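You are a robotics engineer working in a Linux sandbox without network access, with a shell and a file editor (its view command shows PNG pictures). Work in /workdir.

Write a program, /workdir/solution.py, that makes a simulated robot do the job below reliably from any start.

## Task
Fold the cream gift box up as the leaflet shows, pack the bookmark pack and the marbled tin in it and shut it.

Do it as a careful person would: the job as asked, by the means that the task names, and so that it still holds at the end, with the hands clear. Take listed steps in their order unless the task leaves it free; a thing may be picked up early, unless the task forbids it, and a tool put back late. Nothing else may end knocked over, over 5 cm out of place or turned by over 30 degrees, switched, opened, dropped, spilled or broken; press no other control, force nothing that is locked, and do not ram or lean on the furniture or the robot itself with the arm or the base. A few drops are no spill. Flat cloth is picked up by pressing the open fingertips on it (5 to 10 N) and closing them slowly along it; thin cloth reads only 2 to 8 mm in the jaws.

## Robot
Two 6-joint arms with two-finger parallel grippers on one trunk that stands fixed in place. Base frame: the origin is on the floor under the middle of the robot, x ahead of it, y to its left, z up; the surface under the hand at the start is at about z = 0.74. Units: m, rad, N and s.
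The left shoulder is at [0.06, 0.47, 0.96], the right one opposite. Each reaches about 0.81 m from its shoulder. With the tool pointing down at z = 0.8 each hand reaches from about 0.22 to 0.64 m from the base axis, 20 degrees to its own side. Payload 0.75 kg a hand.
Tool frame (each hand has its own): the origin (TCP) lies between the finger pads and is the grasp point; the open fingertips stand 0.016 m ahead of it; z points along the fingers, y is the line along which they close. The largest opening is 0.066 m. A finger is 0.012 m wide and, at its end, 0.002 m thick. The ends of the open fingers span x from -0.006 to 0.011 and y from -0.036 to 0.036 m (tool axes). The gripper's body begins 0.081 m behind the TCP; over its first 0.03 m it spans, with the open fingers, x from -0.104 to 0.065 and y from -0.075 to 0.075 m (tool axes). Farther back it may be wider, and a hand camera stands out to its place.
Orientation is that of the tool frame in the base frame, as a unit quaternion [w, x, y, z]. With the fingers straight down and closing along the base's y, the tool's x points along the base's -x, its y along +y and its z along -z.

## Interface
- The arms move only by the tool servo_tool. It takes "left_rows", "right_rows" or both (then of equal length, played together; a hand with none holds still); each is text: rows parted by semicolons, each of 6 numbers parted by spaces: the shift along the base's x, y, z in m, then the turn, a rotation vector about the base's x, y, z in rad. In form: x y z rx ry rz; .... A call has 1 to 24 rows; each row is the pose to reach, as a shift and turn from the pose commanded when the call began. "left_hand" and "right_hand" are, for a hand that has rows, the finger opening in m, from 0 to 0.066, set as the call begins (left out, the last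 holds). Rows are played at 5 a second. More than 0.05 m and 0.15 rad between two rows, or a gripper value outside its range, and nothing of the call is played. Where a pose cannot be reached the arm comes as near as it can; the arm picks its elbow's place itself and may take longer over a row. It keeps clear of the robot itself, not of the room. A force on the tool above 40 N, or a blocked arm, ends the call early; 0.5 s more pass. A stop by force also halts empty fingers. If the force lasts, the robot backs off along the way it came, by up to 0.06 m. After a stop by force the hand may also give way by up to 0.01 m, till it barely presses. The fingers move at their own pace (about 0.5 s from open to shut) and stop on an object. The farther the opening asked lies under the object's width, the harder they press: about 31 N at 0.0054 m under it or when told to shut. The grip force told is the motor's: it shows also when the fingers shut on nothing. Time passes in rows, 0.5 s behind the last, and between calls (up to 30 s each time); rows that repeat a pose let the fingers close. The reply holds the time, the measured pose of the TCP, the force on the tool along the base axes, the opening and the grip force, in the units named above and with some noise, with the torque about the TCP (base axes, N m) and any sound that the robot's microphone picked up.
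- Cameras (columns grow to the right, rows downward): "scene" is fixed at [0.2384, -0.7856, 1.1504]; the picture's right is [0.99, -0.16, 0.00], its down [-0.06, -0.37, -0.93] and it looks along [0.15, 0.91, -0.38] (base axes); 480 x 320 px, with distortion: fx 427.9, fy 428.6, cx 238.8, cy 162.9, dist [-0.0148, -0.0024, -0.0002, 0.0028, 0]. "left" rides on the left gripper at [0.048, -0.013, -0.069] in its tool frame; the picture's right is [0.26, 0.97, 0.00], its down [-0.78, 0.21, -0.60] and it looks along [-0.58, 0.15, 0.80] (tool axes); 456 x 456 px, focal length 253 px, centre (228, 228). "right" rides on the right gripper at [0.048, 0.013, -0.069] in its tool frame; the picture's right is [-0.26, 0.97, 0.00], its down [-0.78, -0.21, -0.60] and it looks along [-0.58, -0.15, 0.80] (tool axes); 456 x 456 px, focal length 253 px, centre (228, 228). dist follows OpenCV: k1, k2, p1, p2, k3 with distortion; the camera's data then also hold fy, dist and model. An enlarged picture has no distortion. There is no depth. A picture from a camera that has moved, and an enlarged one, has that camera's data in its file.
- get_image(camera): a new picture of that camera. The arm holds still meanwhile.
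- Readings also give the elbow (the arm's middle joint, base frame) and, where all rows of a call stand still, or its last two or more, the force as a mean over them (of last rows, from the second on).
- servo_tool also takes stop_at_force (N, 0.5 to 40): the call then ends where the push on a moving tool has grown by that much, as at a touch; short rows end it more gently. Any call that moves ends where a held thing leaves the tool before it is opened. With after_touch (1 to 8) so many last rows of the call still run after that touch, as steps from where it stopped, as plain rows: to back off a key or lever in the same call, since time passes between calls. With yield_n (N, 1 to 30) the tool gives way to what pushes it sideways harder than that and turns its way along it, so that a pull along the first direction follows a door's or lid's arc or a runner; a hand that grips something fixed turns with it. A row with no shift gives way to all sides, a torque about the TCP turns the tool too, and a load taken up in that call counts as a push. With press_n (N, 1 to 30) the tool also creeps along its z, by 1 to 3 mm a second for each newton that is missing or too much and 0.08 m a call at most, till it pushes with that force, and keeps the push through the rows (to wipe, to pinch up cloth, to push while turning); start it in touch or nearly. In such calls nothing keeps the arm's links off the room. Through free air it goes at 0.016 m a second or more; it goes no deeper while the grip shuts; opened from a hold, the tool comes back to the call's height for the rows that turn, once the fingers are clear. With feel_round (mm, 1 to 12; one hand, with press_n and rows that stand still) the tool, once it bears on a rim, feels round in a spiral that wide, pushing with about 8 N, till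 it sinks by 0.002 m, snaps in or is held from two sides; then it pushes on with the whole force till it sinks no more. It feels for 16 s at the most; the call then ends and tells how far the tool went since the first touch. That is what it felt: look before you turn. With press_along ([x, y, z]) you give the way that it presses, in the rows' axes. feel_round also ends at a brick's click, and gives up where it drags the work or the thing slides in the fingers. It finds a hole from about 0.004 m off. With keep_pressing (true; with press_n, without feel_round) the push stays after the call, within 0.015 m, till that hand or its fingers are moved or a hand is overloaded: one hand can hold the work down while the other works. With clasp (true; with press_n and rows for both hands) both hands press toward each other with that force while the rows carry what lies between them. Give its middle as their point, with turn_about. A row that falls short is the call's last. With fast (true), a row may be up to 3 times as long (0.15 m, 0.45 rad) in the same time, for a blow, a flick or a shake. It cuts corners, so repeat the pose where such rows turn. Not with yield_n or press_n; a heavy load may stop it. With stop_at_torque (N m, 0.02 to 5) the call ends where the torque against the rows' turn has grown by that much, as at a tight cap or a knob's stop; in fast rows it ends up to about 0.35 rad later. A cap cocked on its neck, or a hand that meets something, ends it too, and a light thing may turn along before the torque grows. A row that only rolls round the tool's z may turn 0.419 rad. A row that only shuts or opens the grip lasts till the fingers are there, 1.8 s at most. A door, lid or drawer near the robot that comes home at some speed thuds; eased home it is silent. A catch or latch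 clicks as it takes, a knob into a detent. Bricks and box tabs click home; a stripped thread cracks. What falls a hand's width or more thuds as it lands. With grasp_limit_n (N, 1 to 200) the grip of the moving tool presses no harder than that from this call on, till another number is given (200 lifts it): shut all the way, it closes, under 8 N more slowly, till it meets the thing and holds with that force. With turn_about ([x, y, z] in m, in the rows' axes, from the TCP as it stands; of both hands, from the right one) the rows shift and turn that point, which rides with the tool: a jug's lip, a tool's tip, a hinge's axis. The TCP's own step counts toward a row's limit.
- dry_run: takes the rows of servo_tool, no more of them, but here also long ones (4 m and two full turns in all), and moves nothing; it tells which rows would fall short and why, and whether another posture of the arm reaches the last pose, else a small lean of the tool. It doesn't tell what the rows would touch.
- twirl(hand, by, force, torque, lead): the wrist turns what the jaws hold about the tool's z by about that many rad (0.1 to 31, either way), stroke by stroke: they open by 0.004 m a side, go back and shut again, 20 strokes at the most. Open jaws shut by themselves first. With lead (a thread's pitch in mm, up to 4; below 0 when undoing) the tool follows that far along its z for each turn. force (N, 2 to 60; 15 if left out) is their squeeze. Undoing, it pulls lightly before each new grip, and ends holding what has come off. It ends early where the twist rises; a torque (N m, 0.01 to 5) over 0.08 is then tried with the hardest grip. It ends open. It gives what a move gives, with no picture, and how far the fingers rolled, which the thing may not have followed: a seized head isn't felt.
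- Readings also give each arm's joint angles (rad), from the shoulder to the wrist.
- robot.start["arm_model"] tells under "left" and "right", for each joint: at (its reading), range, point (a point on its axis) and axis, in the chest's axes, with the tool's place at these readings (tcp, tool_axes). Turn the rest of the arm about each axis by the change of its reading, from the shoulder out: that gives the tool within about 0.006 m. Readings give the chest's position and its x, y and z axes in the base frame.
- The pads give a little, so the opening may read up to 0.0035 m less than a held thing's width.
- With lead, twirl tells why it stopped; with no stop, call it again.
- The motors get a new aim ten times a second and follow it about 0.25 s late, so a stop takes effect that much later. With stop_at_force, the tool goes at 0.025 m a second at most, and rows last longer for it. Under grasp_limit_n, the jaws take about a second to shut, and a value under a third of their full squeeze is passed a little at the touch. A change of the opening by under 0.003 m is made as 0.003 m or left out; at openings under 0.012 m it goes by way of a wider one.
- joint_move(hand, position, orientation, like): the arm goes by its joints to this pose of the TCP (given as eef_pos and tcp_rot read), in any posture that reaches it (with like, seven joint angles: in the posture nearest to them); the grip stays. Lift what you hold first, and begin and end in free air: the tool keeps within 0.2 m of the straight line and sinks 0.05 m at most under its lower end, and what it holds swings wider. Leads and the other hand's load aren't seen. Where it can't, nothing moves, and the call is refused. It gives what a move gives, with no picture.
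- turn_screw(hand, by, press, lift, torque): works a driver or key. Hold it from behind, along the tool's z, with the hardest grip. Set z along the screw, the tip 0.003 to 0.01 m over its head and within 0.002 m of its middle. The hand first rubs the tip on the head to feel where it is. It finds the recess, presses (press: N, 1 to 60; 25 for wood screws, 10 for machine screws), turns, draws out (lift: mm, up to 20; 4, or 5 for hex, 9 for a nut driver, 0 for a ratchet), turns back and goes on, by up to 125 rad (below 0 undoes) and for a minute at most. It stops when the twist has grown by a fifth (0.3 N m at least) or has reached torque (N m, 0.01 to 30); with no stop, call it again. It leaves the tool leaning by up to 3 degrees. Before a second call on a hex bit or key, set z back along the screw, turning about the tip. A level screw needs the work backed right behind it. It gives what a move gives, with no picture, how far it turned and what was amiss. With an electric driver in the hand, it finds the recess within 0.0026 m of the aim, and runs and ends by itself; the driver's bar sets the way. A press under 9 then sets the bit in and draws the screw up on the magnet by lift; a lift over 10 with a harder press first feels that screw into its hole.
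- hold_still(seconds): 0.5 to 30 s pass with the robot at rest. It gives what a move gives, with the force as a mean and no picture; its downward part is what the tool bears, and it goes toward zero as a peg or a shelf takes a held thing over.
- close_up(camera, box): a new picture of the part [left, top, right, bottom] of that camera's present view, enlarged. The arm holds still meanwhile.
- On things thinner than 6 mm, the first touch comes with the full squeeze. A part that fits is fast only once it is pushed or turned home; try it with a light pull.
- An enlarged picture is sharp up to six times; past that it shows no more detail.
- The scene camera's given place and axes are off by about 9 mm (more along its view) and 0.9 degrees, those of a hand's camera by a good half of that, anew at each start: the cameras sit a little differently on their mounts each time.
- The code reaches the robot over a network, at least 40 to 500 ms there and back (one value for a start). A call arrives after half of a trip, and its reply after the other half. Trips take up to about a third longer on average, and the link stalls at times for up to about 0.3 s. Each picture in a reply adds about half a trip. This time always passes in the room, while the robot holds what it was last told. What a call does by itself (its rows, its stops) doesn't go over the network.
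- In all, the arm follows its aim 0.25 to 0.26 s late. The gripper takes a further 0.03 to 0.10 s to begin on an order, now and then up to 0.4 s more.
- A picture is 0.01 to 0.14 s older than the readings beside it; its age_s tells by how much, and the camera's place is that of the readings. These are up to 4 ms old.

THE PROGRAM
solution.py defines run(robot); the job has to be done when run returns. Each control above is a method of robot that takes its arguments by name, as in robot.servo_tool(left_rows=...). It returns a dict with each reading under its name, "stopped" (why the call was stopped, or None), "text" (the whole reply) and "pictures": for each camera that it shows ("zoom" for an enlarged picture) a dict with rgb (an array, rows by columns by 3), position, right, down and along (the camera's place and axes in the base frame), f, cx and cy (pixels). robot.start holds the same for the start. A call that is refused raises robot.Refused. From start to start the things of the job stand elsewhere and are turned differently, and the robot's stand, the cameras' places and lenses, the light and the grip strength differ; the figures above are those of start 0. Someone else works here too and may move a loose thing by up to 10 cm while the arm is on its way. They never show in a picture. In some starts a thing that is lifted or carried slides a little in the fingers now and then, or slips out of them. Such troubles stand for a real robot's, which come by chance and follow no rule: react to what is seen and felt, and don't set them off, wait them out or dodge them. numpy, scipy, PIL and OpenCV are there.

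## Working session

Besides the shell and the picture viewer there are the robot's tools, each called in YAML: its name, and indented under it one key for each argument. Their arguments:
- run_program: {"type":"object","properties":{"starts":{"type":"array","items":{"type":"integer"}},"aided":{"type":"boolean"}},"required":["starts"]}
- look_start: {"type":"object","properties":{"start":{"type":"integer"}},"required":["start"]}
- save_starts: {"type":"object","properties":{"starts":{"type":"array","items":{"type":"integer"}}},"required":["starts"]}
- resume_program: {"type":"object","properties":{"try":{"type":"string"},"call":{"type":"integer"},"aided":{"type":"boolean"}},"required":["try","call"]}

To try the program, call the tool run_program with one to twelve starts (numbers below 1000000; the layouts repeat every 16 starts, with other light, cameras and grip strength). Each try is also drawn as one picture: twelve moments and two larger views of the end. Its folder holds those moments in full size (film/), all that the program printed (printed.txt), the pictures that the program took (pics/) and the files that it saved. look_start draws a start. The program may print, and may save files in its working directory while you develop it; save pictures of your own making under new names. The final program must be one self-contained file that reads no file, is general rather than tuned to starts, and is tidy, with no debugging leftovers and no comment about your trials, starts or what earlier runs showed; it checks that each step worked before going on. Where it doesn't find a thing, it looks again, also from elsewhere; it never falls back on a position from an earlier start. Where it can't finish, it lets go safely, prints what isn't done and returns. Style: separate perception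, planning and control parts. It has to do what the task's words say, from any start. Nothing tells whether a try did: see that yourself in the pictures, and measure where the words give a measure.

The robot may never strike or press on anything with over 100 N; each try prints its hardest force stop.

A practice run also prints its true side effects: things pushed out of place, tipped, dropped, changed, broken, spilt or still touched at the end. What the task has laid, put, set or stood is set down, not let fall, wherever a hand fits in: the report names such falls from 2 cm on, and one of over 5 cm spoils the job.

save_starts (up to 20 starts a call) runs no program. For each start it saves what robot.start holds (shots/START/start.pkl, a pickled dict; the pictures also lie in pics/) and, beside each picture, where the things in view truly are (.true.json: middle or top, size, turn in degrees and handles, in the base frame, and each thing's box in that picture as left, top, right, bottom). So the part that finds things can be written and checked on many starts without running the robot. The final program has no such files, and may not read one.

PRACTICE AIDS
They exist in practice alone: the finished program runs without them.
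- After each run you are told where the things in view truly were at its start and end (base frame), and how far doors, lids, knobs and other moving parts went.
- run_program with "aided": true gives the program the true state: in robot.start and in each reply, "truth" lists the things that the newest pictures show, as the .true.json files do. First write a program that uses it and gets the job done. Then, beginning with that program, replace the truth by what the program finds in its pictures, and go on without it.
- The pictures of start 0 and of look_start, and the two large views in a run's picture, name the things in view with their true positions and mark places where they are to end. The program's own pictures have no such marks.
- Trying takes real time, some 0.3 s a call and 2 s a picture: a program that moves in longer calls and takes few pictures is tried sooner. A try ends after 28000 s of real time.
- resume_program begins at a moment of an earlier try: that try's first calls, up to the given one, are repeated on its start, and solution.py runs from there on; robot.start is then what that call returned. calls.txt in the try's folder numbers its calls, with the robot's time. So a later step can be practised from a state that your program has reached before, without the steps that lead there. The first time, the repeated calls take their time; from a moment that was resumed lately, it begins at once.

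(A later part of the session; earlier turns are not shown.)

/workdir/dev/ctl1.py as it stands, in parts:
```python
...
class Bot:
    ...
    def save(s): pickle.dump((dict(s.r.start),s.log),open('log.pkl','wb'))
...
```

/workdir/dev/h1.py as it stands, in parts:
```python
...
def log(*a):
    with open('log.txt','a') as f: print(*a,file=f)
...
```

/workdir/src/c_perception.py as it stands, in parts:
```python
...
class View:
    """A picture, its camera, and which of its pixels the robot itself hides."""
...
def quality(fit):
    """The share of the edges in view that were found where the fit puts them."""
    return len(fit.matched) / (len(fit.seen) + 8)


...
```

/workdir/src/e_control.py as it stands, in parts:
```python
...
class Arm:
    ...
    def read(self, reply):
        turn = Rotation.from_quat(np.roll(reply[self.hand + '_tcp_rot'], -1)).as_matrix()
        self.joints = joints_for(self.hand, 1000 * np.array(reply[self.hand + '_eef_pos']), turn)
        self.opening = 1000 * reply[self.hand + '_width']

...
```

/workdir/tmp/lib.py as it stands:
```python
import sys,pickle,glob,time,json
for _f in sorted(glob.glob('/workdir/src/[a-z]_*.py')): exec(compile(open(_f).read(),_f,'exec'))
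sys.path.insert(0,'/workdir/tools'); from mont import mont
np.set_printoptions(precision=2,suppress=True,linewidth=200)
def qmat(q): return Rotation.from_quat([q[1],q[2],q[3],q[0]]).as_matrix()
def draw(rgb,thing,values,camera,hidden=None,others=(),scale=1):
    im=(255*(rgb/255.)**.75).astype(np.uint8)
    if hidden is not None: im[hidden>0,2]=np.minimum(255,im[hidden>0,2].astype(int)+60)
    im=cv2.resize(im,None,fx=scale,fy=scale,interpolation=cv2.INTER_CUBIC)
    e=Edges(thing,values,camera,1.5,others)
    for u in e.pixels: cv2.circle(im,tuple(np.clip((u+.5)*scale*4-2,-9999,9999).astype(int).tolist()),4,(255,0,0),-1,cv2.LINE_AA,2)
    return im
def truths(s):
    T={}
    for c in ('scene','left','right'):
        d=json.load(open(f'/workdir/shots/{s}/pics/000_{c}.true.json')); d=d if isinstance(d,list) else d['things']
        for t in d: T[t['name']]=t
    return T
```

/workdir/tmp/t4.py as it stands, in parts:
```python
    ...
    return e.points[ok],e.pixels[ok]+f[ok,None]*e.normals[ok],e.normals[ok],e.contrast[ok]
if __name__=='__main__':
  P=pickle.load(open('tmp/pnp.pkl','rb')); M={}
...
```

run_program:
  starts: [12,1,10,2]
  aided: true

```text
start 12: the program ran to its end; ended at 366 s after 244 calls; force stops 0; side effects: none; picture: runs/061_start12/film.png
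truly, at the start (base frame, m): cream gift box middle [0.387, 0.029, 0.741], turned 2.0 degrees; bookmark pack middle [0.295, -0.261, 0.749], turned -161.0 degrees; cream gift box inside top [0.387, 0.031, 0.743], turned 2.0 degrees; marbled tin middle [0.39, -0.251, 0.75], turned 44.0 degrees; cream gift box back wall middle [0.384, 0.119, 0.741], turned to -0.0 degrees (shut 90.0, open 0.0); cream gift box left back ear middle [0.269, 0.115, 0.741], turned to 0.0 degrees (shut 90.0, open 0.0); cream gift box left side middle [0.272, 0.026, 0.741], turned to 0.0 degrees (shut 90.0, open 0.0); cream gift box lid middle [0.382, 0.204, 0.741], turned to -0.0 degrees (shut 90.0, open 0.0); cream gift box left lid wing middle [0.277, 0.204, 0.741], turned to 0.0 degrees (shut 90.0, open 0.0); cream gift box front wall middle [0.389, -0.061, 0.741], turned to -0.0 degrees (shut 90.0, open 0.0); cream gift box right back ear middle [0.499, 0.122, 0.741], turned to 0.0 degrees (shut 90.0, open 0.0); cream gift box left front ear middle [0.274, -0.067, 0.741], turned to -0.0 degrees (shut 90.0, open 0.0); cream gift box right side middle [0.502, 0.032, 0.741], turned to 0.0 degrees (shut 90.0, open 0.0); cream gift box inner wall middle [0.391, -0.115, 0.741], turned to 0.0 degrees (shut 90.0, open 0.0); cream gift box wall top middle [0.39, -0.088, 0.741], turned to -0.0 degrees (shut 90.0, open 0.0); cream gift box right lid wing middle [0.486, 0.21, 0.741], turned to 0.0 degrees (shut 90.0, open 0.0)
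truly, at the end (base frame, m): cream gift box middle [0.388, 0.143, 0.742], turned 0.0 degrees; bookmark pack middle [0.295, -0.261, 0.749], turned -161.0 degrees; cream gift box inside top [0.388, 0.145, 0.743], turned 0.0 degrees; marbled tin middle [0.39, -0.251, 0.75], turned 44.0 degrees; cream gift box left back ear middle [0.277, 0.227, 0.763], turned to -39.4 degrees (shut 90.0, open 0.0); cream gift box back wall middle [0.388, 0.234, 0.741], turned to 0.0 degrees (shut 90.0, open 0.0); cream gift box left lid wing middle [0.283, 0.321, 0.742], turned to 0.4 degrees (shut 90.0, open 0.0); cream gift box lid middle [0.388, 0.319, 0.742], turned to 0.0 degrees (shut 90.0, open 0.0); cream gift box left side middle [0.294, 0.143, 0.765], turned to 82.5 degrees (shut 90.0, open 0.0); cream gift box lid flap middle [0.387, 0.399, 0.742], turned to 0.0 degrees (shut 90.0, open 0.0); cream gift box right back ear middle [0.496, 0.227, 0.765], turned to -39.8 degrees (shut 90.0, open 0.0); cream gift box right lid wing middle [0.492, 0.322, 0.742], turned to 0.2 degrees (shut 90.0, open 0.0); cream gift box right side middle [0.48, 0.144, 0.765], turned to 89.6 degrees (shut 90.0, open 0.0); cream gift box left front ear middle [0.276, 0.057, 0.763], turned to -38.5 degrees (shut 90.0, open 0.0); cream gift box front wall middle [0.389, 0.053, 0.742], turned to -0.1 degrees (shut 90.0, open 0.0); cream gift box wall top middle [0.389, 0.026, 0.742], turned to 7.6 degrees (shut 90.0, open 0.0)
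truly, parts that move: cream gift box back wall turns from 90 (shut) to 0 (open) degrees: -0 at the start, -0 to 0.2 on the way, 0 at the end; cream gift box left back ear turns from 90 (shut) to 0 (open) degrees: 0 at the start, -77.5 to 0.4 on the way, -39.4 at the end; cream gift box left side turns from 90 (shut) to 0 (open) degrees: 0 at the start, 0 to 160.6 on the way, 82.5 at the end; cream gift box lid turns from 90 (shut) to 0 (open) degrees: -0 at the start, -0.2 to -0 on the way, 0 at the end; cream gift box left lid wing turns from 90 (shut) to 0 (open) degrees: 0 at the start, 0 to 0.4 on the way, 0.4 at the end; cream gift box front wall turns from 90 (shut) to 0 (open) degrees: -0 at the start, -0.2 to 0.7 on the way, -0.1 at the end; cream gift box right back ear turns from 90 (shut) to 0 (open) degrees: 0 at the start, -78.5 to 0.5 on the way, -39.8 at the end; cream gift box left front ear turns from 90 (shut) to 0 (open) degrees: -0 at the start, -77.5 to -0 on the way, -38.5 at the end
0 things @0-47 t69 [386.1  28.8   2. ] 
1 room @47-47 t69 [386.1  28.8   2. ] 
2 ready @47-80 t124 [388.3 116.6   0.9] 
3 up @80-168 t247 [381.5 122.4   0.8] ns=88 nfe=-39 nbe=-39 fs=90 ffe=-40 fbe=-40
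4 wall @168-188 t270 [387.4 141.9   0.7] ri=8 ns=88 nfe=-39 nbe=-39 fs=90 ffe=-40 fbe=-40
REACH 189 left hand out of reach, approached as far as the arm can: row 9 (row 9: joint 6 at its end (1 is at the shoulder); short by 0.017 m and 0.105 rad)
REACH 190 left hand out of reach, approached as far as the arm can: row 2 (row 2: joint 6 at its end (1 is at the shoulder); short by 0.007 m and 0.017 rad)
REACH 195 left hand out of reach, approached as far as the arm can: row 1 (row 1: joint 6 at its end (1 is at the shoulder); short by 0.026 m and 0.07 rad)
REACH 196 left hand out of reach, approached as far as the arm can: row 1 (row 1: joint 6 at its end (1 is at the shoulder); short by 0.01 m and 0.017 rad)
REACH 209 left hand out of reach, approached as far as the arm can: row 9 (row 9: joint 6 at its end (1 is at the shoulder); short by 0.006 m and 0.122 rad)
REACH 210 left hand out of reach, approached as far as the arm can: row 1 (row 1: joint 6 at its end (1 is at the shoulder); short by 0.02 m and 0.052 rad)
REACH 224 left hand out of reach, approached as far as the arm can: row 9 (row 9: joint 6 at its end (1 is at the shoulder); short by 0.006 m and 0.105 rad)
REACH 225 left hand out of reach, approached as far as the arm can: row 1 (row 1: joint 6 at its end (1 is at the shoulder); short by 0.02 m and 0.052 rad)
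Trouble: the near back ear does not stay in
FAILED 5 turn the back ears in @ 244 the near back ear does not stay in ri=8 ns=82 nfe=-38 nbe=-39 fs=90 fbe=-40

start 1: the program ran to its end; ended at 511 s after 294 calls; force stops 0; side effects: none; picture: runs/061_start1/film.png
truly, at the start (base frame, m): cream gift box middle [0.377, 0.007, 0.741], turned -35.0 degrees; bookmark pack middle [0.484, -0.275, 0.749], turned 56.0 degrees; cream gift box inside top [0.378, 0.009, 0.743], turned -35.0 degrees; marbled tin middle [0.303, -0.23, 0.75], turned -14.0 degrees; cream gift box left side middle [0.283, 0.074, 0.741], turned to 0.0 degrees (shut 90.0, open 0.0); cream gift box back wall middle [0.429, 0.081, 0.741], turned to -0.0 degrees (shut 90.0, open 0.0); cream gift box left back ear middle [0.335, 0.147, 0.741], turned to 0.0 degrees (shut 90.0, open 0.0); cream gift box front wall middle [0.325, -0.067, 0.741], turned to -0.0 degrees (shut 90.0, open 0.0); cream gift box wall top middle [0.309, -0.089, 0.741], turned to -0.0 degrees (shut 90.0, open 0.0); cream gift box lid middle [0.478, 0.15, 0.741], turned to -0.0 degrees (shut 90.0, open 0.0); cream gift box left lid wing middle [0.395, 0.213, 0.741], turned to 0.0 degrees (shut 90.0, open 0.0); cream gift box right side middle [0.471, -0.059, 0.741], turned to 0.0 degrees (shut 90.0, open 0.0); cream gift box inner wall middle [0.294, -0.11, 0.741], turned to 0.0 degrees (shut 90.0, open 0.0); cream gift box right back ear middle [0.523, 0.014, 0.741], turned to 0.0 degrees (shut 90.0, open 0.0); cream gift box right front ear middle [0.418, -0.135, 0.741], turned to -0.0 degrees (shut 90.0, open 0.0); cream gift box right lid wing middle [0.565, 0.092, 0.741], turned to 0.0 degrees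 (shut 90.0, open 0.0)
truly, at the end (base frame, m): cream gift box middle [0.392, 0.012, 0.742], turned -3.0 degrees; bookmark pack middle [0.484, -0.275, 0.749], turned 56.0 degrees; cream gift box inside top [0.392, 0.014, 0.743], turned -3.0 degrees; marbled tin middle [0.303, -0.23, 0.75], turned -14.0 degrees; cream gift box lid flap middle [0.406, 0.268, 0.742], turned to 0.2 degrees (shut 90.0, open 0.0); cream gift box left lid wing middle [0.298, 0.196, 0.742], turned to 0.3 degrees (shut 90.0, open 0.0); cream gift box lid middle [0.402, 0.187, 0.742], turned to 0.2 degrees (shut 90.0, open 0.0); cream gift box inner wall middle [0.384, -0.13, 0.75], turned to -0.6 degrees (shut 90.0, open 0.0); cream gift box left back ear middle [0.327, 0.079, 0.768], turned to 90.6 degrees (shut 90.0, open 0.0); cream gift box wall top middle [0.385, -0.104, 0.743], turned to 16.5 degrees (shut 90.0, open 0.0); cream gift box back wall middle [0.397, 0.102, 0.742], turned to -0.1 degrees (shut 90.0, open 0.0); cream gift box right lid wing middle [0.506, 0.184, 0.742], turned to 0.3 degrees (shut 90.0, open 0.0); cream gift box left front ear middle [0.274, -0.067, 0.762], turned to -40.2 degrees (shut 90.0, open 0.0); cream gift box front wall middle [0.387, -0.078, 0.741], turned to 0.0 degrees (shut 90.0, open 0.0); cream gift box right back ear middle [0.462, 0.072, 0.767], turned to 89.1 degrees (shut 90.0, open 0.0); cream gift box right front ear middle [0.484, -0.085, 0.765], turned to -9.1 degrees (shut 90.0, open 0.0)
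truly, parts that move: cream gift box left side turns from 90 (shut) to 0 (open) degrees: 0 at the start, 0 to 161 on the way, 82.8 at the end; cream gift box back wall turns from 90 (shut) to 0 (open) degrees: -0 at the start, -1.2 to 0.2 on the way, -0.1 at the end; cream gift box left back ear turns from 90 (shut) to 0 (open) degrees: 0 at the start, -78.6 to 162.3 on the way, 90.6 at the end; cream gift box front wall turns from 90 (shut) to 0 (open) degrees: -0 at the start, -1.4 to 0.9 on the way, 0 at the end; cream gift box wall top turns from 90 (shut) to 0 (open) degrees: -0 at the start, -0.2 to 42 on the way, 16.5 at the end; cream gift box lid turns from 90 (shut) to 0 (open) degrees: -0 at the start, -0.2 to 0.4 on the way, 0.2 at the end; cream gift box left lid wing turns from 90 (shut) to 0 (open) degrees: 0 at the start, 0 to 0.3 on the way, 0.3 at the end; cream gift box right side turns from 90 (shut) to 0 (open) degrees: 0 at the start, 0 to 147.5 on the way, 85.3 at the end
 at its end (1 is at the shoulder); short by 0.004 m and 0.035 rad)
REACH 188 left hand out of reach, approached as far as the arm can: row 3 (row 3: joint 6 at its end (1 is at the shoulder); short by 0.008 m and 0.017 rad)
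REACH 193 left hand out of reach, approached as far as the arm can: row 1 (row 1: joint 6 at its end (1 is at the shoulder); short by 0.008 m and 0.017 rad)
5 in @186-216 t382 [383.5 157.6  -3.1] ri=17 ns=84 nbe=91 fs=86 ffe=-9 fbe=90
REACH 245 right hand out of reach, approached as far as the arm can: row 2 (row 2: joint 6 at its end (1 is at the shoulder); short by 0.009 m and 0.157 rad)
REACH 246 right hand out of reach, approached as far as the arm can: row 1 (row 1: joint 6 at its end (1 is at the shoulder); short by 0.018 m and 0.14 rad)
REACH 247 right hand out of reach, approached as far as the arm can: row 1 (row 1: joint 6 at its end (1 is at the shoulder); short by 0.005 m and 0.14 rad)
REACH 248 right hand out of reach, approached as far as the arm can: row 1 (row 1: joint 6 at its end (1 is at the shoulder); short by 0.005 m and 0.14 rad)
REACH 249 right hand out of reach, approached as far as the arm can: row 1 (row 1: joint 6 at its end (1 is at the shoulder); short by 0.006 m and 0.14 rad)
REACH 250 right hand out of reach, approached as far as the arm can: row 1 (row 1: joint 6 at its end (1 is at the shoulder); short by 0.005 m and 0.14 rad)
REACH 251 right hand out of reach, approached as far as the arm can: row 1 (row 1: joint 6 at its end (1 is at the shoulder); short by 0.007 m and 0.122 rad)
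REACH 260 right hand out of reach, approached as far as the arm can: row 7 (row 7: joint 6 at its end (1 is at the shoulder); short by 0.008 m and 0.14 rad)
REACH 261 right hand out of reach, approached as far as the arm can: row 1 (row 1: joint 6 at its end (1 is at the shoulder); short by 0.019 m and 0.07 rad)
REACH 274 right hand out of reach, approached as far as the arm can: row 7 (row 7: joint 6 at its end (1 is at the shoulder); short by 0.008 m and 0.157 rad)
REACH 275 right hand out of reach, approached as far as the arm can: row 1 (row 1: joint 6 at its end (1 is at the shoulder); short by 0.02 m and 0.07 rad)
REACH 276 right hand out of reach, approached as far as the arm can: row 2 (row 2: joint 6 at its end (1 is at the shoulder); short by 0.01 m and 0.017 rad)
Trouble: the near front ear does not stay in
FAILED 6 turn the front ears in @ 294 the near front ear does not stay in ri=16 nfe=-40 nbe=91 ffe=-9 fbe=89

start 10: the program ran to its end; ended at 654 s after 361 calls; force stops 0; side effects: none; picture: runs/061_start10/film.png
truly, at the start (base frame, m): cream gift box middle [0.504, 0.131, 0.741], turned 164.0 degrees; bookmark pack middle [0.597, -0.312, 0.749], turned -127.0 degrees; cream gift box inside top [0.504, 0.129, 0.743], turned 164.0 degrees; marbled tin middle [0.619, -0.211, 0.75], turned 50.0 degrees; cream gift box right side middle [0.394, 0.163, 0.741], turned to 0.0 degrees (shut 90.0, open 0.0); cream gift box right back ear middle [0.369, 0.077, 0.741], turned to 0.0 degrees (shut 90.0, open 0.0); cream gift box right front ear middle [0.42, 0.252, 0.741], turned to -0.0 degrees (shut 90.0, open 0.0); cream gift box right lid wing middle [0.354, -0.011, 0.741], turned to 0.0 degrees (shut 90.0, open 0.0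); cream gift box back wall middle [0.479, 0.044, 0.741], turned to -0.0 degrees (shut 90.0, open 0.0); cream gift box front wall middle [0.53, 0.218, 0.741], turned to -0.0 degrees (shut 90.0, open 0.0); cream gift box lid middle [0.456, -0.037, 0.741], turned to -0.0 degrees (shut 90.0, open 0.0); cream gift box wall top middle [0.537, 0.243, 0.741], turned to -0.0 degrees (shut 90.0, open 0.0); cream gift box inner wall middle [0.544, 0.269, 0.741], turned to 0.0 degrees (shut 90.0, open 0.0); cream gift box lid flap middle [0.433, -0.115, 0.741], turned to 0.0 degrees (shut 90.0, open 0.0); cream gift box left side middle [0.615, 0.099, 0.741], turned to 0.0 degrees (shut 90.0, open 0.0); cream gift box left back ear middle [0.59, 0.013, 0.741], turned to 0.0 degrees (shut 90.0, open 0.0)
truly, at the end (base frame, m): cream gift box middle [0.421, 0.006, 0.742], turned -6.0 degrees; bookmark pack middle [0.597, -0.312, 0.749], turned -127.0 degrees; cream gift box inside top [0.422, 0.008, 0.743], turned -6.0 degrees; marbled tin middle [0.619, -0.211, 0.75], turned 50.0 degrees; cream gift box left lid wing middle [0.336, 0.194, 0.742], turned to 0.7 degrees (shut 90.0, open 0.0); cream gift box lid flap middle [0.447, 0.261, 0.742], turned to 0.3 degrees (shut 90.0, open 0.0); cream gift box lid middle [0.439, 0.181, 0.742], turned to 0.2 degrees (shut 90.0, open 0.0); cream gift box inner wall middle [0.407, -0.136, 0.747], turned to 3.6 degrees (shut 90.0, open 0.0); cream gift box left back ear middle [0.361, 0.075, 0.767], turned to 91.1 degrees (shut 90.0, open 0.0); cream gift box wall top middle [0.409, -0.11, 0.742], turned to 5.1 degrees (shut 90.0, open 0.0); cream gift box left front ear middle [0.301, -0.068, 0.764], turned to -39.6 degrees (shut 90.0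, open 0.0); cream gift box back wall middle [0.431, 0.096, 0.742], turned to -0.1 degrees (shut 90.0, open 0.0); cream gift box front wall middle [0.412, -0.084, 0.742], turned to 0.7 degrees (shut 90.0, open 0.0); cream gift box right front ear middle [0.509, -0.095, 0.765], turned to -7.8 degrees (shut 90.0, open 0.0); cream gift box right lid wing middle [0.543, 0.173, 0.742], turned to 0.6 degrees (shut 90.0, open 0.0); cream gift box left side middle [0.329, 0.016, 0.765], turned to 86.0 degrees (shut 90.0, open 0.0)
truly, parts that move: cream gift box right side turns from 90 (shut) to 0 (open) degrees: 0 at the start, 0 to 146.8 on the way, 84.9 at the end; cream gift box right back ear turns from 90 (shut) to 0 (open) degrees: 0 at the start, -24.4 to 158.4 on the way, 88.4 at the end; cream gift box right front ear turns from 90 (shut) to 0 (open) degrees: -0 at the start, -24.3 to 0.3 on the way, -7.8 at the end; cream gift box right lid wing turns from 90 (shut) to 0 (open) degrees: 0 at the start, 0 to 0.7 on the way, 0.6 at the end; cream gift box back wall turns from 90 (shut) to 0 (open) degrees: -0 at the start, -0.3 to 0.2 on the way, -0.1 at the end; cream gift box front wall turns from 90 (shut) to 0 (open) degrees: -0 at the start, -2.5 to 0.8 on the way, 0.7 at the end; cream gift box lid turns from 90 (shut) to 0 (open) degrees: -0 at the start, -0.2 to 1.2 on the way, 0.2 at the end; cream gift box wall top turns from 90 (shut) to 0 (open) degrees: -0 at the start, -0 to 21.9 on the way, 5.1 at the end
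56 stopped in row 5 (left hand): the held thing left the tool; the commanded pose is now the measured one
STOP 269 stopped in row 5 (left hand): the held thing left the tool; the commanded pose is now the measured one
5 in @227-277 t512 [419.5 106.7  -5.7] ri=5 ns=84 nbe=92 fs=85 ffe=-8 fbe=89
REACH 311 right hand out of reach, approached as far as the arm can: row 2 (row 2: joint 6 at its end (1 is at the shoulder); short by 0.004 m and 0.07 rad)
REACH 312 right hand out of reach, approached as far as the arm can: row 1 (row 1: joint 6 at its end (1 is at the shoulder); short by 0.02 m and 0.14 rad)
REACH 313 right hand out of reach, approached as far as the arm can: row 1 (row 1: joint 6 at its end (1 is at the shoulder); short by 0.005 m and 0.14 rad)
REACH 314 right hand out of reach, approached as far as the arm can: row 1 (row 1: joint 6 at its end (1 is at the shoulder); short by 0.005 m and 0.122 rad)
REACH 315 right hand out of reach, approached as far as the arm can: row 1 (row 1: joint 6 at its end (1 is at the shoulder); short by 0.006 m and 0.122 rad)
REACH 316 right hand out of reach, approached as far as the arm can: row 1 (row 1: joint 6 at its end (1 is at the shoulder); short by 0.006 m and 0.14 rad)
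REACH 317 right hand out of reach, approached as far as the arm can: row 1 (row 1: joint 6 at its end (1 is at the shoulder); short by 0.007 m and 0.122 rad)
REACH 326 right hand out of reach, approached as far as the arm can: row 6 (row 6: joint 6 at its end (1 is at the shoulder); short by 0.003 m and 0.052 rad)
REACH 327 right hand out of reach, approached as far as the arm can: row 1 (row 1: joint 6 at its end (1 is at the shoulder); short by 0.025 m and 0.087 rad)
REACH 328 right hand out of reach, approached as far as the arm can: row 2 (row 2: joint 6 at its end (1 is at the shoulder); short by 0.022 m and 0.035 rad)
REACH 341 right hand out of reach, approached as far as the arm can: row 7 (row 7: joint 6 at its end (1 is at the shoulder); short by 0.01 m and 0.175 rad)
REACH 342 right hand out of reach, approached as far as the arm can: row 1 (row 1: joint 6 at its end (1 is at the shoulder); short by 0.025 m and 0.087 rad)
REACH 343 right hand out of reach, approached as far as the arm can: row 2 (row 2: joint 6 at its end (1 is at the shoulder); short by 0.011 m and 0.035 rad)
Trouble: the near front ear does not stay in
FAILED 6 turn the front ears in @ 361 the near front ear does not stay in ri=5 in=4 ns=86 nfe=-40 nbe=91 ffe=-8

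start 2: the program ran to its end; ended at 579 s after 370 calls; force stops 0; side effects: none; picture: runs/061_start2/film.png
truly, at the start (base frame, m): cream gift box middle [0.523, 0.286, 0.741], turned -48.0 degrees; bookmark pack middle [0.488, 0.033, 0.749], turned 137.0 degrees; cream gift box inside top [0.524, 0.287, 0.743], turned -48.0 degrees; marbled tin middle [0.349, 0.045, 0.75], turned -93.0 degrees; cream gift box left side middle [0.445, 0.371, 0.741], turned to 0.0 degrees (shut 90.0, open 0.0); cream gift box left front ear middle [0.377, 0.309, 0.741], turned to -0.0 degrees (shut 90.0, open 0.0); cream gift box left back ear middle [0.512, 0.431, 0.741], turned to 0.0 degrees (shut 90.0, open 0.0); cream gift box inner wall middle [0.416, 0.189, 0.741], turned to 0.0 degrees (shut 90.0, open 0.0); cream gift box front wall middle [0.456, 0.225, 0.741], turned to -0.0 degrees (shut 90.0, open 0.0); cream gift box wall top middle [0.436, 0.207, 0.741], turned to -0.0 degrees (shut 90.0, open 0.0); cream gift box back wall middle [0.589, 0.346, 0.741], turned to -0.0 degrees (shut 90.0, open 0.0); cream gift box right front ear middle [0.531, 0.138, 0.741], turned to -0.0 degrees (shut 90.0, open 0.0); cream gift box left lid wing middle [0.585, 0.483, 0.741], turned to 0.0 degrees (shut 90.0, open 0.0); cream gift box lid middle [0.653, 0.403, 0.741], turned to -0.0 degrees (shut 90.0, open 0.0); cream gift box right side middle [0.6, 0.2, 0.741], turned to 0.0 degrees (shut 90.0, open 0.0); cream gift box right back ear middle [0.666, 0.261, 0.741], turned to 0.0 degrees (shut 90.0, open 0.0)
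truly, at the end (base frame, m): cream gift box middle [0.401, 0.016, 0.742], turned 2.0 degrees; bookmark pack middle [0.409, -0.289, 0.749], turned 90.0 degrees; cream gift box inside top [0.401, 0.018, 0.743], turned 2.0 degrees; marbled tin middle [0.515, -0.34, 0.75], turned -91.0 degrees; cream gift box lid flap middle [0.392, 0.272, 0.742], turned to 0.1 degrees (shut 90.0, open 0.0); cream gift box left lid wing middle [0.29, 0.19, 0.742], turned to 0.3 degrees (shut 90.0, open 0.0); cream gift box lid middle [0.395, 0.191, 0.742], turned to 0.2 degrees (shut 90.0, open 0.0); cream gift box inner wall middle [0.406, -0.127, 0.745], turned to 2.7 degrees (shut 90.0, open 0.0); cream gift box left back ear middle [0.331, 0.076, 0.768], turned to 90.8 degrees (shut 90.0, open 0.0); cream gift box back wall middle [0.398, 0.106, 0.742], turned to -0.1 degrees (shut 90.0, open 0.0); cream gift box left front ear middle [0.292, -0.074, 0.763], turned to -39.4 degrees (shut 90.0, open 0.0); cream gift box right lid wing middle [0.499, 0.198, 0.742], turned to 0.2 degrees (shut 90.0, open 0.0); cream gift box wall top middle [0.405, -0.101, 0.742], turned to 5.2 degrees (shut 90.0, open 0.0); cream gift box right back ear middle [0.466, 0.083, 0.767], turned to 87.8 degrees (shut 90.0, open 0.0); cream gift box front wall middle [0.404, -0.074, 0.742], turned to -0.0 degrees (shut 90.0, open 0.0); cream gift box left side middle [0.307, 0.013, 0.765], turned to 82.8 degrees (shut 90.0, open 0.0)
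truly, parts that move: cream gift box left side turns from 90 (shut) to 0 (open) degrees: 0 at the start, -0.1 to 160.5 on the way, 82.8 at the end; cream gift box left front ear turns from 90 (shut) to 0 (open) degrees: -0 at the start, -77.2 to 0.3 on the way, -39.4 at the end; cream gift box left back ear turns from 90 (shut) to 0 (open) degrees: 0 at the start, -77.2 to 162.6 on the way, 90.8 at the end; cream gift box inner wall turns from 90 (shut) to 0 (open) degrees: 0 at the start, 0 to 16.2 on the way, 2.7 at the end; cream gift box front wall turns from 90 (shut) to 0 (open) degrees: -0 at the start, -0.3 to 0.7 on the way, -0 at the end; cream gift box wall top turns from 90 (shut) to 0 (open) degrees: -0 at the start, -0.2 to 19 on the way, 5.2 at the end; cream gift box back wall turns from 90 (shut) to 0 (open) degrees: -0 at the start, -0.9 to 0.2 on the way, -0.1 at the end; cream gift box right front ear turns from 90 (shut) to 0 (open) degrees: -0 at the start, -28.8 to 0.3 on the way, -10.2 at the end
s far as the arm can: row 1 (row 1: the arm would meet the robot's body; short by 0.007 m and 0.017 rad)
STOP 253 stopped in row 4 (left hand): the held thing left the tool; the commanded pose is now the measured one
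5 in @231-278 t449 [392.2 149.7   1.6] ri=5 ns=85 nbe=91 fs=86 ffe=-10 fbe=88
REACH 325 right hand out of reach, approached as far as the arm can: row 1 (row 1: joint 6 at its end (1 is at the shoulder); short by 0.007 m and 0.052 rad)
REACH 326 right hand out of reach, approached as far as the arm can: row 1 (row 1: joint 6 at its end (1 is at the shoulder); short by 0.019 m and 0.122 rad)
REACH 327 right hand out of reach, approached as far as the arm can: row 1 (row 1: joint 6 at its end (1 is at the shoulder); short by 0.004 m and 0.14 rad)
REACH 328 right hand out of reach, approached as far as the arm can: row 1 (row 1: joint 6 at its end (1 is at the shoulder); short by 0.005 m and 0.14 rad)
REACH 329 right hand out of reach, approached as far as the arm can: row 1 (row 1: joint 6 at its end (1 is at the shoulder); short by 0.006 m and 0.122 rad)
REACH 330 right hand out of reach, approached as far as the arm can: row 1 (row 1: joint 6 at its end (1 is at the shoulder); short by 0.005 m and 0.14 rad)
REACH 331 right hand out of reach, approached as far as the arm can: row 1 (row 1: joint 6 at its end (1 is at the shoulder); short by 0.008 m and 0.122 rad)
REACH 340 right hand out of reach, approached as far as the arm can: row 7 (row 7: joint 6 at its end (1 is at the shoulder); short by 0.004 m and 0.07 rad)
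REACH 341 right hand out of reach, approached as far as the arm can: row 1 (row 1: joint 6 at its end (1 is at the shoulder); short by 0.026 m and 0.105 rad)
REACH 342 right hand out of reach, approached as far as the arm can: row 2 (row 2: joint 6 at its end (1 is at the shoulder); short by 0.022 m and 0.052 rad)
REACH 355 right hand out of reach, approached as far as the arm can: row 7 (row 7: joint 6 at its end (1 is at the shoulder); short by 0.005 m and 0.07 rad)
REACH 356 right hand out of reach, approached as far as the arm can: row 1 (row 1: joint 6 at its end (1 is at the shoulder); short by 0.026 m and 0.105 rad)
REACH 357 right hand out of reach, approached as far as the arm can: row 1 (row 1: joint 6 at its end (1 is at the shoulder); short by 0.01 m and 0.035 rad)
Trouble: the near front ear does not stay in
FAILED 6 turn the front ears in @ 370 the near front ear does not stay in ri=5 in=3 ns=83 nfe=-39 nbe=91 fbe=88
```

```bash
cd /workdir; cat > tools/lg.sh <<'EOF'
#!/bin/bash
# lg.sh run from to [width]
awk -v a=$2 -v b=$3 '{n=($1=="LOOK"||$1=="STOP"||$1=="REACH"||$1=="SIGHT")?$2:$1; if(n+0>=a&&n+0<=b&&$1!="REACH")print}' /workdir/runs/$1/log.txt | sed 's/  */ /g; s/\[ /[/g; s/ \]/]/g; s/^ //; s/ at / /g; s/ miss / m/g; s/hand out of reach, approached as far as the arm can/OOR/' | cut -c1-${4:-150}
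EOF
chmod +x tools/lg.sh; tools/lg.sh 061_start1 108 175 130 | grep -v ' n[23] ' | head -70
```

```text
108 t191 L n8 [-95.2 -1.3 61.1] m[1.2 -1.3 0.8] w49.6 F[7. -8. -3.] | ns=54
LOOK 111 l box ok=1 q=0.85 n=94 tries=1 cpu0.5 spot [412. 127.5 -2.] d[8. -3.2 0.4] bias [-0.5 0.2 -0.3] err [-2.5 -1. 0.2] ns=55/
112 t196 L n1 [-91.3 1.7 60.7] m[1. 1.7 0.1] w65.6 F[-6. 7. 1.] | ns=54
113 t198 L n7 [-91.4 1.3 1.8] m[0.9 1.3 -0.7] w65.5 F[2. -4. 21.] | ns=54
114 t199 L n4 [-86.8 2.5 2.2] m[2.5 2.5 -0.3] w52.1 F[1. -1. 16.] | ns=61
115 t202 L n6 [-69. 2.8 9.9] m[-3.9 2.8 -0.2] w20.3 F[-7. 5. 22.] | ns=140 nfe=-10 nbe=-10
116 t206 L n20 [-65.6 2.9 6.1] m[-3.8 2.9 -0.3] w10.4 F[-1. -0. 20.] | ns=161 nfe=-79 nbe=-79
117 t208 L n1 [-66.9 2.4 8.2] m[-1.5 2.4 -1.6] w16.7 F[10. -5. 8.] | ns=149 nfe=-48 nbe=-48
118 t209 L n1 [-69.5 1.1 11.1] m[0.5 1.1 -0.9] w26.0 F[9. -6. 7.] | ns=127 nfe=-40 nbe=-40
119 t211 L n5 [-76.9 -1.8 14.5] m[1.2 -1.8 0.4] w38.0 F[8. -9. -5.] | ns=90 nfe=-40 nbe=-40
LOOK 123 l box ok=0 q=0.44 n=114 tries=1 cpu0.6 spot [414.2 126.4 -2.1] d[2.3 -1.1 -0.1] bias [-0.5 0.2 -0.3] err [-2.3 -1.1 0.1] 
124 t218 L n4 [-87.2 -6.8 208.2] m[1.7 0.4 1.6] w66.0 F[1. -1. -6.] | ns=90 nfe=-40 nbe=-40
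LOOK 126 l box ok=1 q=0.80 n=237 tries=1 cpu0.2 spot [414.5 126.7 -2.2] d[2.6 -0.8 -0.2] bias [-0. 0.1 -0.4] err [-2. -0.8 0.] ns=
127 t221 L n4 [-109.2 0.1 95.9] m[1.3 0.1 1.4] w66.0 F[2. -1. 4.] | ns=90 nfe=-40 nbe=-40
129 t225 L n5 [111.8 18.9 97.3] m[1.3 3.9 2.8] w66.0 F[-13. 8. -1.] | ns=90 nbe=-40
LOOK 131 l box ok=1 q=0.89 n=82 tries=1 cpu0.3 spot [415.2 125.5 -2.] d[0.7 -1.2 0.1] bias [-0.3 0.6 1.4] err [-1.3 -2. 0.2] ns=90
133 t230 L n5 [111. 13.9 2.] m[-0.7 -1.1 0.9] w65.8 F[2. -1. 21.] | ns=90 nbe=-40
134 t231 L n4 [108.6 13.6 1.8] m[-0.1 -1.4 0.6] w58.6 F[-0. 1. 21.] | ns=90 nbe=-40
135 t234 L n5 [104.4 13.9 18.3] m[1.7 -1.1 -0.2] w51.0 F[7. -4. 14.] | ns=90 nfe=-40 nbe=-40 fs=41
136 t236 L n6 [112.8 15.9 63.3] m[1.1 0.9 3.1] w66.0 F[-14. 9. 1.] | ns=90 nbe=-40 fs=17
LOOK 139 l box ok=1 q=0.81 n=105 tries=1 cpu0.5 spot [406.4 126.8 -1.9] d[-8.8 1.2 0.1] bias [0.6 -0.2 2.1] err [-1.1 -4.2 0.1] ns
141 t242 L n6 [109.8 14.7 3.8] m[0.1 -0.3 1.3] w66.0 F[7. -5. 20.] | ns=90 nbe=-40 fs=17
142 t244 L n4 [105.8 14.5 3.6] m[-0.8 -0.5 1.1] w58.1 F[-5. 3. 23.] | ns=90 nfe=-40 nbe=-40 fs=17
143 t246 L n6 [96.6 14.2 21.4] m[0.9 -0.8 0.4] w46.6 F[8. -5. 17.] | ns=90 nfe=-40 nbe=-40 fs=70
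144 t248 L n6 [109.6 15. 61.6] m[1.6 -0. 1.3] w62.4 F[-12. 7. 1.] | ns=89 nbe=-40 fs=33
LOOK 147 l box ok=1 q=0.81 n=89 tries=1 cpu0.6 spot [396.8 131.5 -2.] d[-9.6 4.7 -0.1] bias [0.7 -0.3 0.6] err [0.3 -2.8 -0.] ns=9
148 t253 L n1 [103.9 13.1 47.2] m[-0.2 -1.9 -1.] w66.0 F[15. -11. -4.] | ns=89 nfe=-40 nbe=-40 fs=33
149 t255 L n6 [103.2 12.9 2.6] m[-0.9 -2.1 0.1] w66.0 F[-1. 1. 20.] | ns=89 nfe=-40 nbe=-40 fs=33
150 t257 L n4 [96.8 13. 1.9] m[-4.3 -2. -0.6] w52.8 F[-4. 4. 23.] | ns=89 nfe=-40 nbe=-40 fs=42
151 t259 L n6 [78.2 12. 12.7] m[-7. -3. -5.8] w24.1 F[2. -5. 13.] | ns=89 nfe=-40 nbe=-40 fs=119
152 t262 L n8 [97.3 14.9 62.4] m[1.2 -0.1 2.1] w50.5 F[-11. 8. 2.] | ns=89 nfe=-40 nbe=-40 fs=62
LOOK 155 l box ok=1 q=0.81 n=86 tries=1 cpu0.5 spot [392.6 134.7 -2.1] d[-4.2 3.2 -0.1] bias [0.3 -0.3 0.8] err [-0.9 -2.8 0.1] ns
156 t266 L n1 [88.3 12.2 64.] m[-0.2 -2.8 -0.2] w65.5 F[12. -9. -3.] | ns=89 nfe=-40 nbe=-40 fs=62
157 t269 L n7 [87. 12.9 2.5] m[-1.5 -2.1 0.] w65.5 F[5. -3. 21.] | ns=89 nfe=-40 nbe=-40 fs=62
158 t270 L n4 [80.2 12.6 2.4] m[-4.4 -2.4 -0.1] w51.7 F[0. -1. 23.] | ns=89 nfe=-40 nbe=-40 fs=67
159 t273 L n6 [61.8 13. 12.1] m[-0.8 -2. 0.8] w19.0 F[5. -4. 15.] | ns=89 nfe=-40 nbe=-40 fs=144 ffe=-15 fbe=-15
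160 t278 L n20 [64.6 13.5 15.6] m[6.7 -1.5 9.1] w3.6 F[8. -5. 21.] | ns=89 nfe=-40 nbe=-40 fs=148 ffe=-26 fbe=-27
161 t280 L n1 [61.2 14.8 11.1] m[-0.4 -0.2 1.3] w17.8 F[-1. 2. 11.] | ns=89 nfe=-40 nbe=-40 fs=146 ffe=-26 fbe=-26
162 t281 L n1 [64.9 14.6 12.3] m[-1.2 -0.4 0.2] w26.2 F[-0. 1. 9.] | ns=89 nfe=-40 nbe=-40 fs=129 ffe=-9 fbe=-9
163 t283 L n5 [75.4 15.8 15.9] m[1.2 0.8 1.8] w38.3 F[-8. 7. 3.] | ns=89 nfe=-40 nbe=-40 fs=86 ffe=-9 fbe=-9
LOOK 167 l box ok=1 q=0.71 n=61 tries=1 cpu0.7 spot [389.5 137. -2.3] d[-3. 2.3 -0.2] bias [0.2 -0.2 0.5] err [-0.2 -1.5 0.1] ns=8
168 t290 L n8 [-3.1 -139. 96.7] m[-3.1 -3. 2.2] w66.0 F[-10. 15. -0.] | ns=89 nfe=-40 nbe=-40 fs=86 ffe=-9 fbe=-9
LOOK 170 l box ok=1 q=0.89 n=87 tries=1 cpu0.2 spot [388.9 138. -2.2] d[-0.6 0.9 0.1] bias [0.2 -0.2 0.2] err [-0.8 -0.5 0.2] ns=8
172 t296 L n5 [1.4 -136.5 1.1] m[1.4 0.8 0.] w66.0 F[6. -8. 20.] | ns=89 nfe=-40 nbe=-40 fs=86 ffe=-9 fbe=-9
173 t297 L n4 [1.5 -134. 1.5] m[1.5 0.3 0.3] w60.8 F[-0. -1. 20.] | ns=89 nfe=-40 nbe=-40 fs=86 ffe=-9 fbe=-9
174 t299 L n5 [1.1 -129.8 18.1] m[1.1 -0.8 -0.8] w54.8 F[6. -8. 14.] | ri=28 in=14 ns=89 nfe=-40 nbe=-40 fs=86 ffe=-9 fbe=-9
175 t301 L n6 [-0.5 -137.9 62.] m[-0.5 -0.6 1.6] w66.0 F[-9. 13. 2.] | ri=8 ns=89 nfe=-40 nbe=-40 fs=86 ffe=-9 fbe=-9
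```

```bash
cd /workdir; grep -h "^REACH" runs/061_start2/log.txt | grep -v 'joint 6' | cut -c1-12,75-170 | head; tools/lg.sh 061_start2 231 278 120 | grep -v '^[0-9]* t[0-9]* . n3 '
```

```text
REACH 241 le (row 16: the arm would meet the robot's body; short by 0.002 m and 0.052 rad)
REACH 242 le(row 1: the arm would meet the robot's body; short by 0.007 m and 0.017 rad)
LOOK 231 l box ok=1 q=0.86 n=103 tries=1 cpu0.5 spot [389.9 148.7 1.5] d[-3.4 9.3 0.1] bias [0.2 -0.6 -0.1] err [-2.3 -4
232 t365 L n9 [-110.8 88.9 97.5] m[6.9 -7.1 0.5] w40.3 F[5. -6. -3.] | ri=5 ns=88 nfe=-38 nbe=-39 fs=86 fbe=-10 left OOR
233 t367 L n4 [-115.3 97. 87.1] m[2.5 1. 12.1] w40.3 F[-0. -1. 3.] | ri=5 ns=88 nfe=-38 nbe=-39 fs=86 fbe=-10 left OOR: 
LOOK 234 l box ok=0 q=0.29 n=57 tries=1 cpu0.3 spot [390.5 147.4 1.6] d[0.5 -1.2 0.1] bias [0.2 -0.6 -0.1] err [-1.8 -5.
235 t369 L n5 [-83.8 85.5 204.8] m[-1.7 4.7 -1.7] w66.1 F[0. -1. -5.] | ri=5 ns=88 nfe=-38 nbe=-39 fs=86 fbe=-10
LOOK 237 l box ok=0 q=0.36 n=127 tries=2 cpu1.4 spot [391.3 149.8 1.6] d[1.3 1.1 0.] bias [0.2 -0.6 -0.1] err [-1. -3.5 
238 t374 L n7 [42.5 6.2 224.5] m[0.9 1.1 0.6] w66.1 F[-15. 9. -3.] | ri=5 in=2 ns=88 nfe=-38 nbe=-39 fs=86 ffe=-10 fbe=-
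LOOK 240 l box ok=0 q=0.27 n=293 tries=3 cpu2.4 spot [330.5 381. 29.4] d[-59.4 232.4 27.9] bias [0.2 -0.6 -0.1] err [-61
241 t381 L n16 [-234.5 76.2 215.9] m[1. -1.9 3.] w66.1 F[-3. -7. -0.] | ri=5 in=2 ns=88 nfe=-38 nbe=-39 fs=86 fbe=-10 le
242 t382 L n4 [-234.5 76.4 214.3] m[1. -1.6 23.4] w66.1 F[-1. -3. 3.] | ri=5 in=2 ns=88 nfe=-38 nbe=-39 fs=86 fbe=-10 le
LOOK 243 l box ok=1 q=0.85 n=367 tries=1 cpu0.2 spot [389.6 150.4 1.4] d[-0.4 1.7 -0.1] bias [-0.1 -0.6 -0.6] err [-2.7 
244 t386 L n16 [-118.9 98.6 94.2] m[-1.1 2.6 -2.8] w40.0 F[-4. 5. 2.] | ri=5 ns=88 nfe=-38 nbe=-39 fs=86 fbe=-10
246 t390 R n10 [-1.6 -103.6 38.7] m[-1.6 0.4 -0.3] w59.9 F[-7. -8. 4.] | ri=5 in=2 ns=88 nfe=-38 nbe=-39 fs=86 ffe=-10
248 t393 R n4 [-1.6 -103. 5.9] m[-1.6 1. 0.9] w59.9 F[-6. -7. 19.] | ri=5 in=2 ns=88 nfe=-38 nbe=-39 fs=86 ffe=-10
251 t402 L n24 [-73.2 24.4 29.5] m[-2. -2. -0.5] w3.6 F[6. -6. -6.] | ri=5 in=2 ns=85 nfe=-38 nbe=154 fs=86 ffe=-10 fbe=
252 t405 L n12 [-80.9 22.2 29.8] m[0.4 -0.2 -0.2] w4.8 F[7. -9. -0.] | ri=5 in=3 ns=82 nfe=-38 nbe=163 fs=86 ffe=-10 fbe
253 t406 L n10 [-67.9 27.5 29.7] m[-18.4 -34. -0.3] w3.6 F[-1. 2. 0.] | ri=5 in=3 ns=86 nfe=-38 nbe=147 fs=86 ffe=-10 fb
STOP 253 stopped in row 4 (left hand): the held thing left the tool; the commanded pose is now the measured one
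254 t408 L n7 [-50.3 62.5 27.6] m[-0.7 1. -2.4] w3.4 F[6. -6. -5.] R n7 [-1.2 -102.1 6.2] m[-1.2 1.9 1.2] w59.9 F[-3. -2
255 t410 L n4 [-49.8 62.6 74.1] m[0.3 1. -0.9] w25.5 F[0. -2. -5.] | ri=5 in=3 ns=85 nfe=-38 nbe=91 fs=86 ffe=-10 fbe=-1
256 t412 L n5 [-68.9 100.6 96.7] m[1.1 1.4 -0.3] w40.3 F[7. -6. -4.] | ri=5 in=3 ns=85 nfe=-38 nbe=91 fs=86 ffe=-10 fbe=
LOOK 258 l box ok=0 q=0.17 n=75 tries=1 cpu0.9 spot [376.1 149.9 5.6] d[-13.5 -0.4 4.1] bias [-0.1 -0.6 -0.6] err [-17.4
259 t416 L n4 [-47.9 84.4 207.7] m[0.8 1.2 1.2] w66.1 F[-1. -0. -5.] | ri=5 in=3 ns=85 nfe=-38 nbe=91 fs=86 ffe=-10 fbe=
LOOK 261 l box ok=1 q=0.57 n=204 tries=1 cpu0.2 spot [391.9 151.7 1.5] d[2.4 1.4 0.] bias [-0.1 -0. 0.3] err [-1.6 -2.8 
264 t423 L n12 [99.3 103. 97.2] m[0.2 -1.5 0.2] w40.0 F[-10. 3. 1.] | ri=5 in=3 ns=85 nfe=-38 nbe=91 fs=86 ffe=-10 fbe=-
LOOK 266 l box ok=1 q=0.65 n=172 tries=1 cpu0.3 spot [392.2 151.2 1.4] d[0.3 -0.5 -0.] bias [-0.1 0.2 -0.1] err [-1.3 -3
269 t432 L n21 [70.5 26. 30.] m[-0.6 -0.5 0.] w4.2 F[-0. 1. 2.] | ri=5 in=3 ns=85 nfe=-38 nbe=91 fs=84 ffe=-10 fbe=148
270 t435 L n12 [79.5 21.8 29.5] m[-1.8 -0.7 -0.5] w4.2 F[9. -6. -4.] | ri=5 in=3 ns=85 nfe=-38 nbe=91 fs=81 ffe=-10 fbe=
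271 t439 L n13 [47. 60.4 27.] m[-2.5 -1.1 -3.] w2.0 F[10. -7. -5.] | ri=5 in=3 ns=85 nfe=-38 nbe=91 fs=92 ffe=-10 fbe=93
272 t440 L n4 [49.6 59.9 73.6] m[-1.1 -1.6 -1.4] w24.9 F[-0. 0. -6.] | ri=5 in=3 ns=85 nfe=-38 nbe=91 fs=86 ffe=-10 fbe=
273 t442 L n5 [61.2 94.4 95.6] m[-0.6 1.4 -1.4] w40.0 F[9. -6. -3.] | ri=5 in=3 ns=85 nfe=-38 nbe=91 fs=86 ffe=-10 fbe=8
LOOK 275 l box ok=1 q=0.74 n=65 tries=1 cpu1.1 spot [392.2 149.7 1.6] d[0. -1.5 0.2] bias [-0. 0.1 -0.5] err [-1.3 -4.8 
277 t448 R n8 [-73.7 -416.2 221.4] m[0.5 1.6 -0.6] w66.1 F[8. 5. -1.] | ri=5 ns=85 nbe=91 fs=86 ffe=-10 fbe=88
```

```bash
cd /workdir; cat > tools/lv.py <<'EOF'
# lv.py run:call ... -> tmp/lv.png ; red = fit
exec(open('/workdir/tmp/lib.py').read())
class Un(pickle.Unpickler):
    def persistent_load(s,n): return globals()[n]
MAKE={'box':make_box,'bookmark pack':make_pack,'tin':make_tin}
def load(a):
    r,c=a.split(':'); d=Un(open('/workdir/runs/%s/look%03d.pkl'%(r,int(c)),'rb')).load()
    t=MAKE[d['name']](); t.values,t.doubts=d['prior'][0].copy(),d['prior'][1].copy(); t.level=d['level']; O=[]
    for n,v,l in d['others']:
        o=MAKE[n](); o.values=v; o.level=l; O.append(o)
    v=View({'rgb':d['rgb']},d['camera']); v.hidden=d['hidden']
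    return d,t,O,v
if __name__=='__main__':
    ims=[]
    for a in sys.argv[1:]:
        d,t,O,v=load(a); f=d['fit']
        im=draw(d['rgb'],t,f.values,f.camera,d['hidden'],O); cv2.putText(im,'%s q%.2f'%(a[-12:],quality(f)),(4,16),0,.55,(255,255,0),2); ims.append(im)
    while len(ims)%min(3,len(ims)): ims.append(ims[0]*0)
    n=min(3,len(ims)); from PIL import Image
    Image.fromarray(np.vstack([np.hstack(ims[i:i+n]) for i in range(0,len(ims),n)])).save('/workdir/tmp/lv.png')
EOF
python3 tools/lv.py 061_start2:258 061_start2:261 061_start2:266 061_start2:275 061_start1:167 060_start12:170
```

```text
(no output)
```

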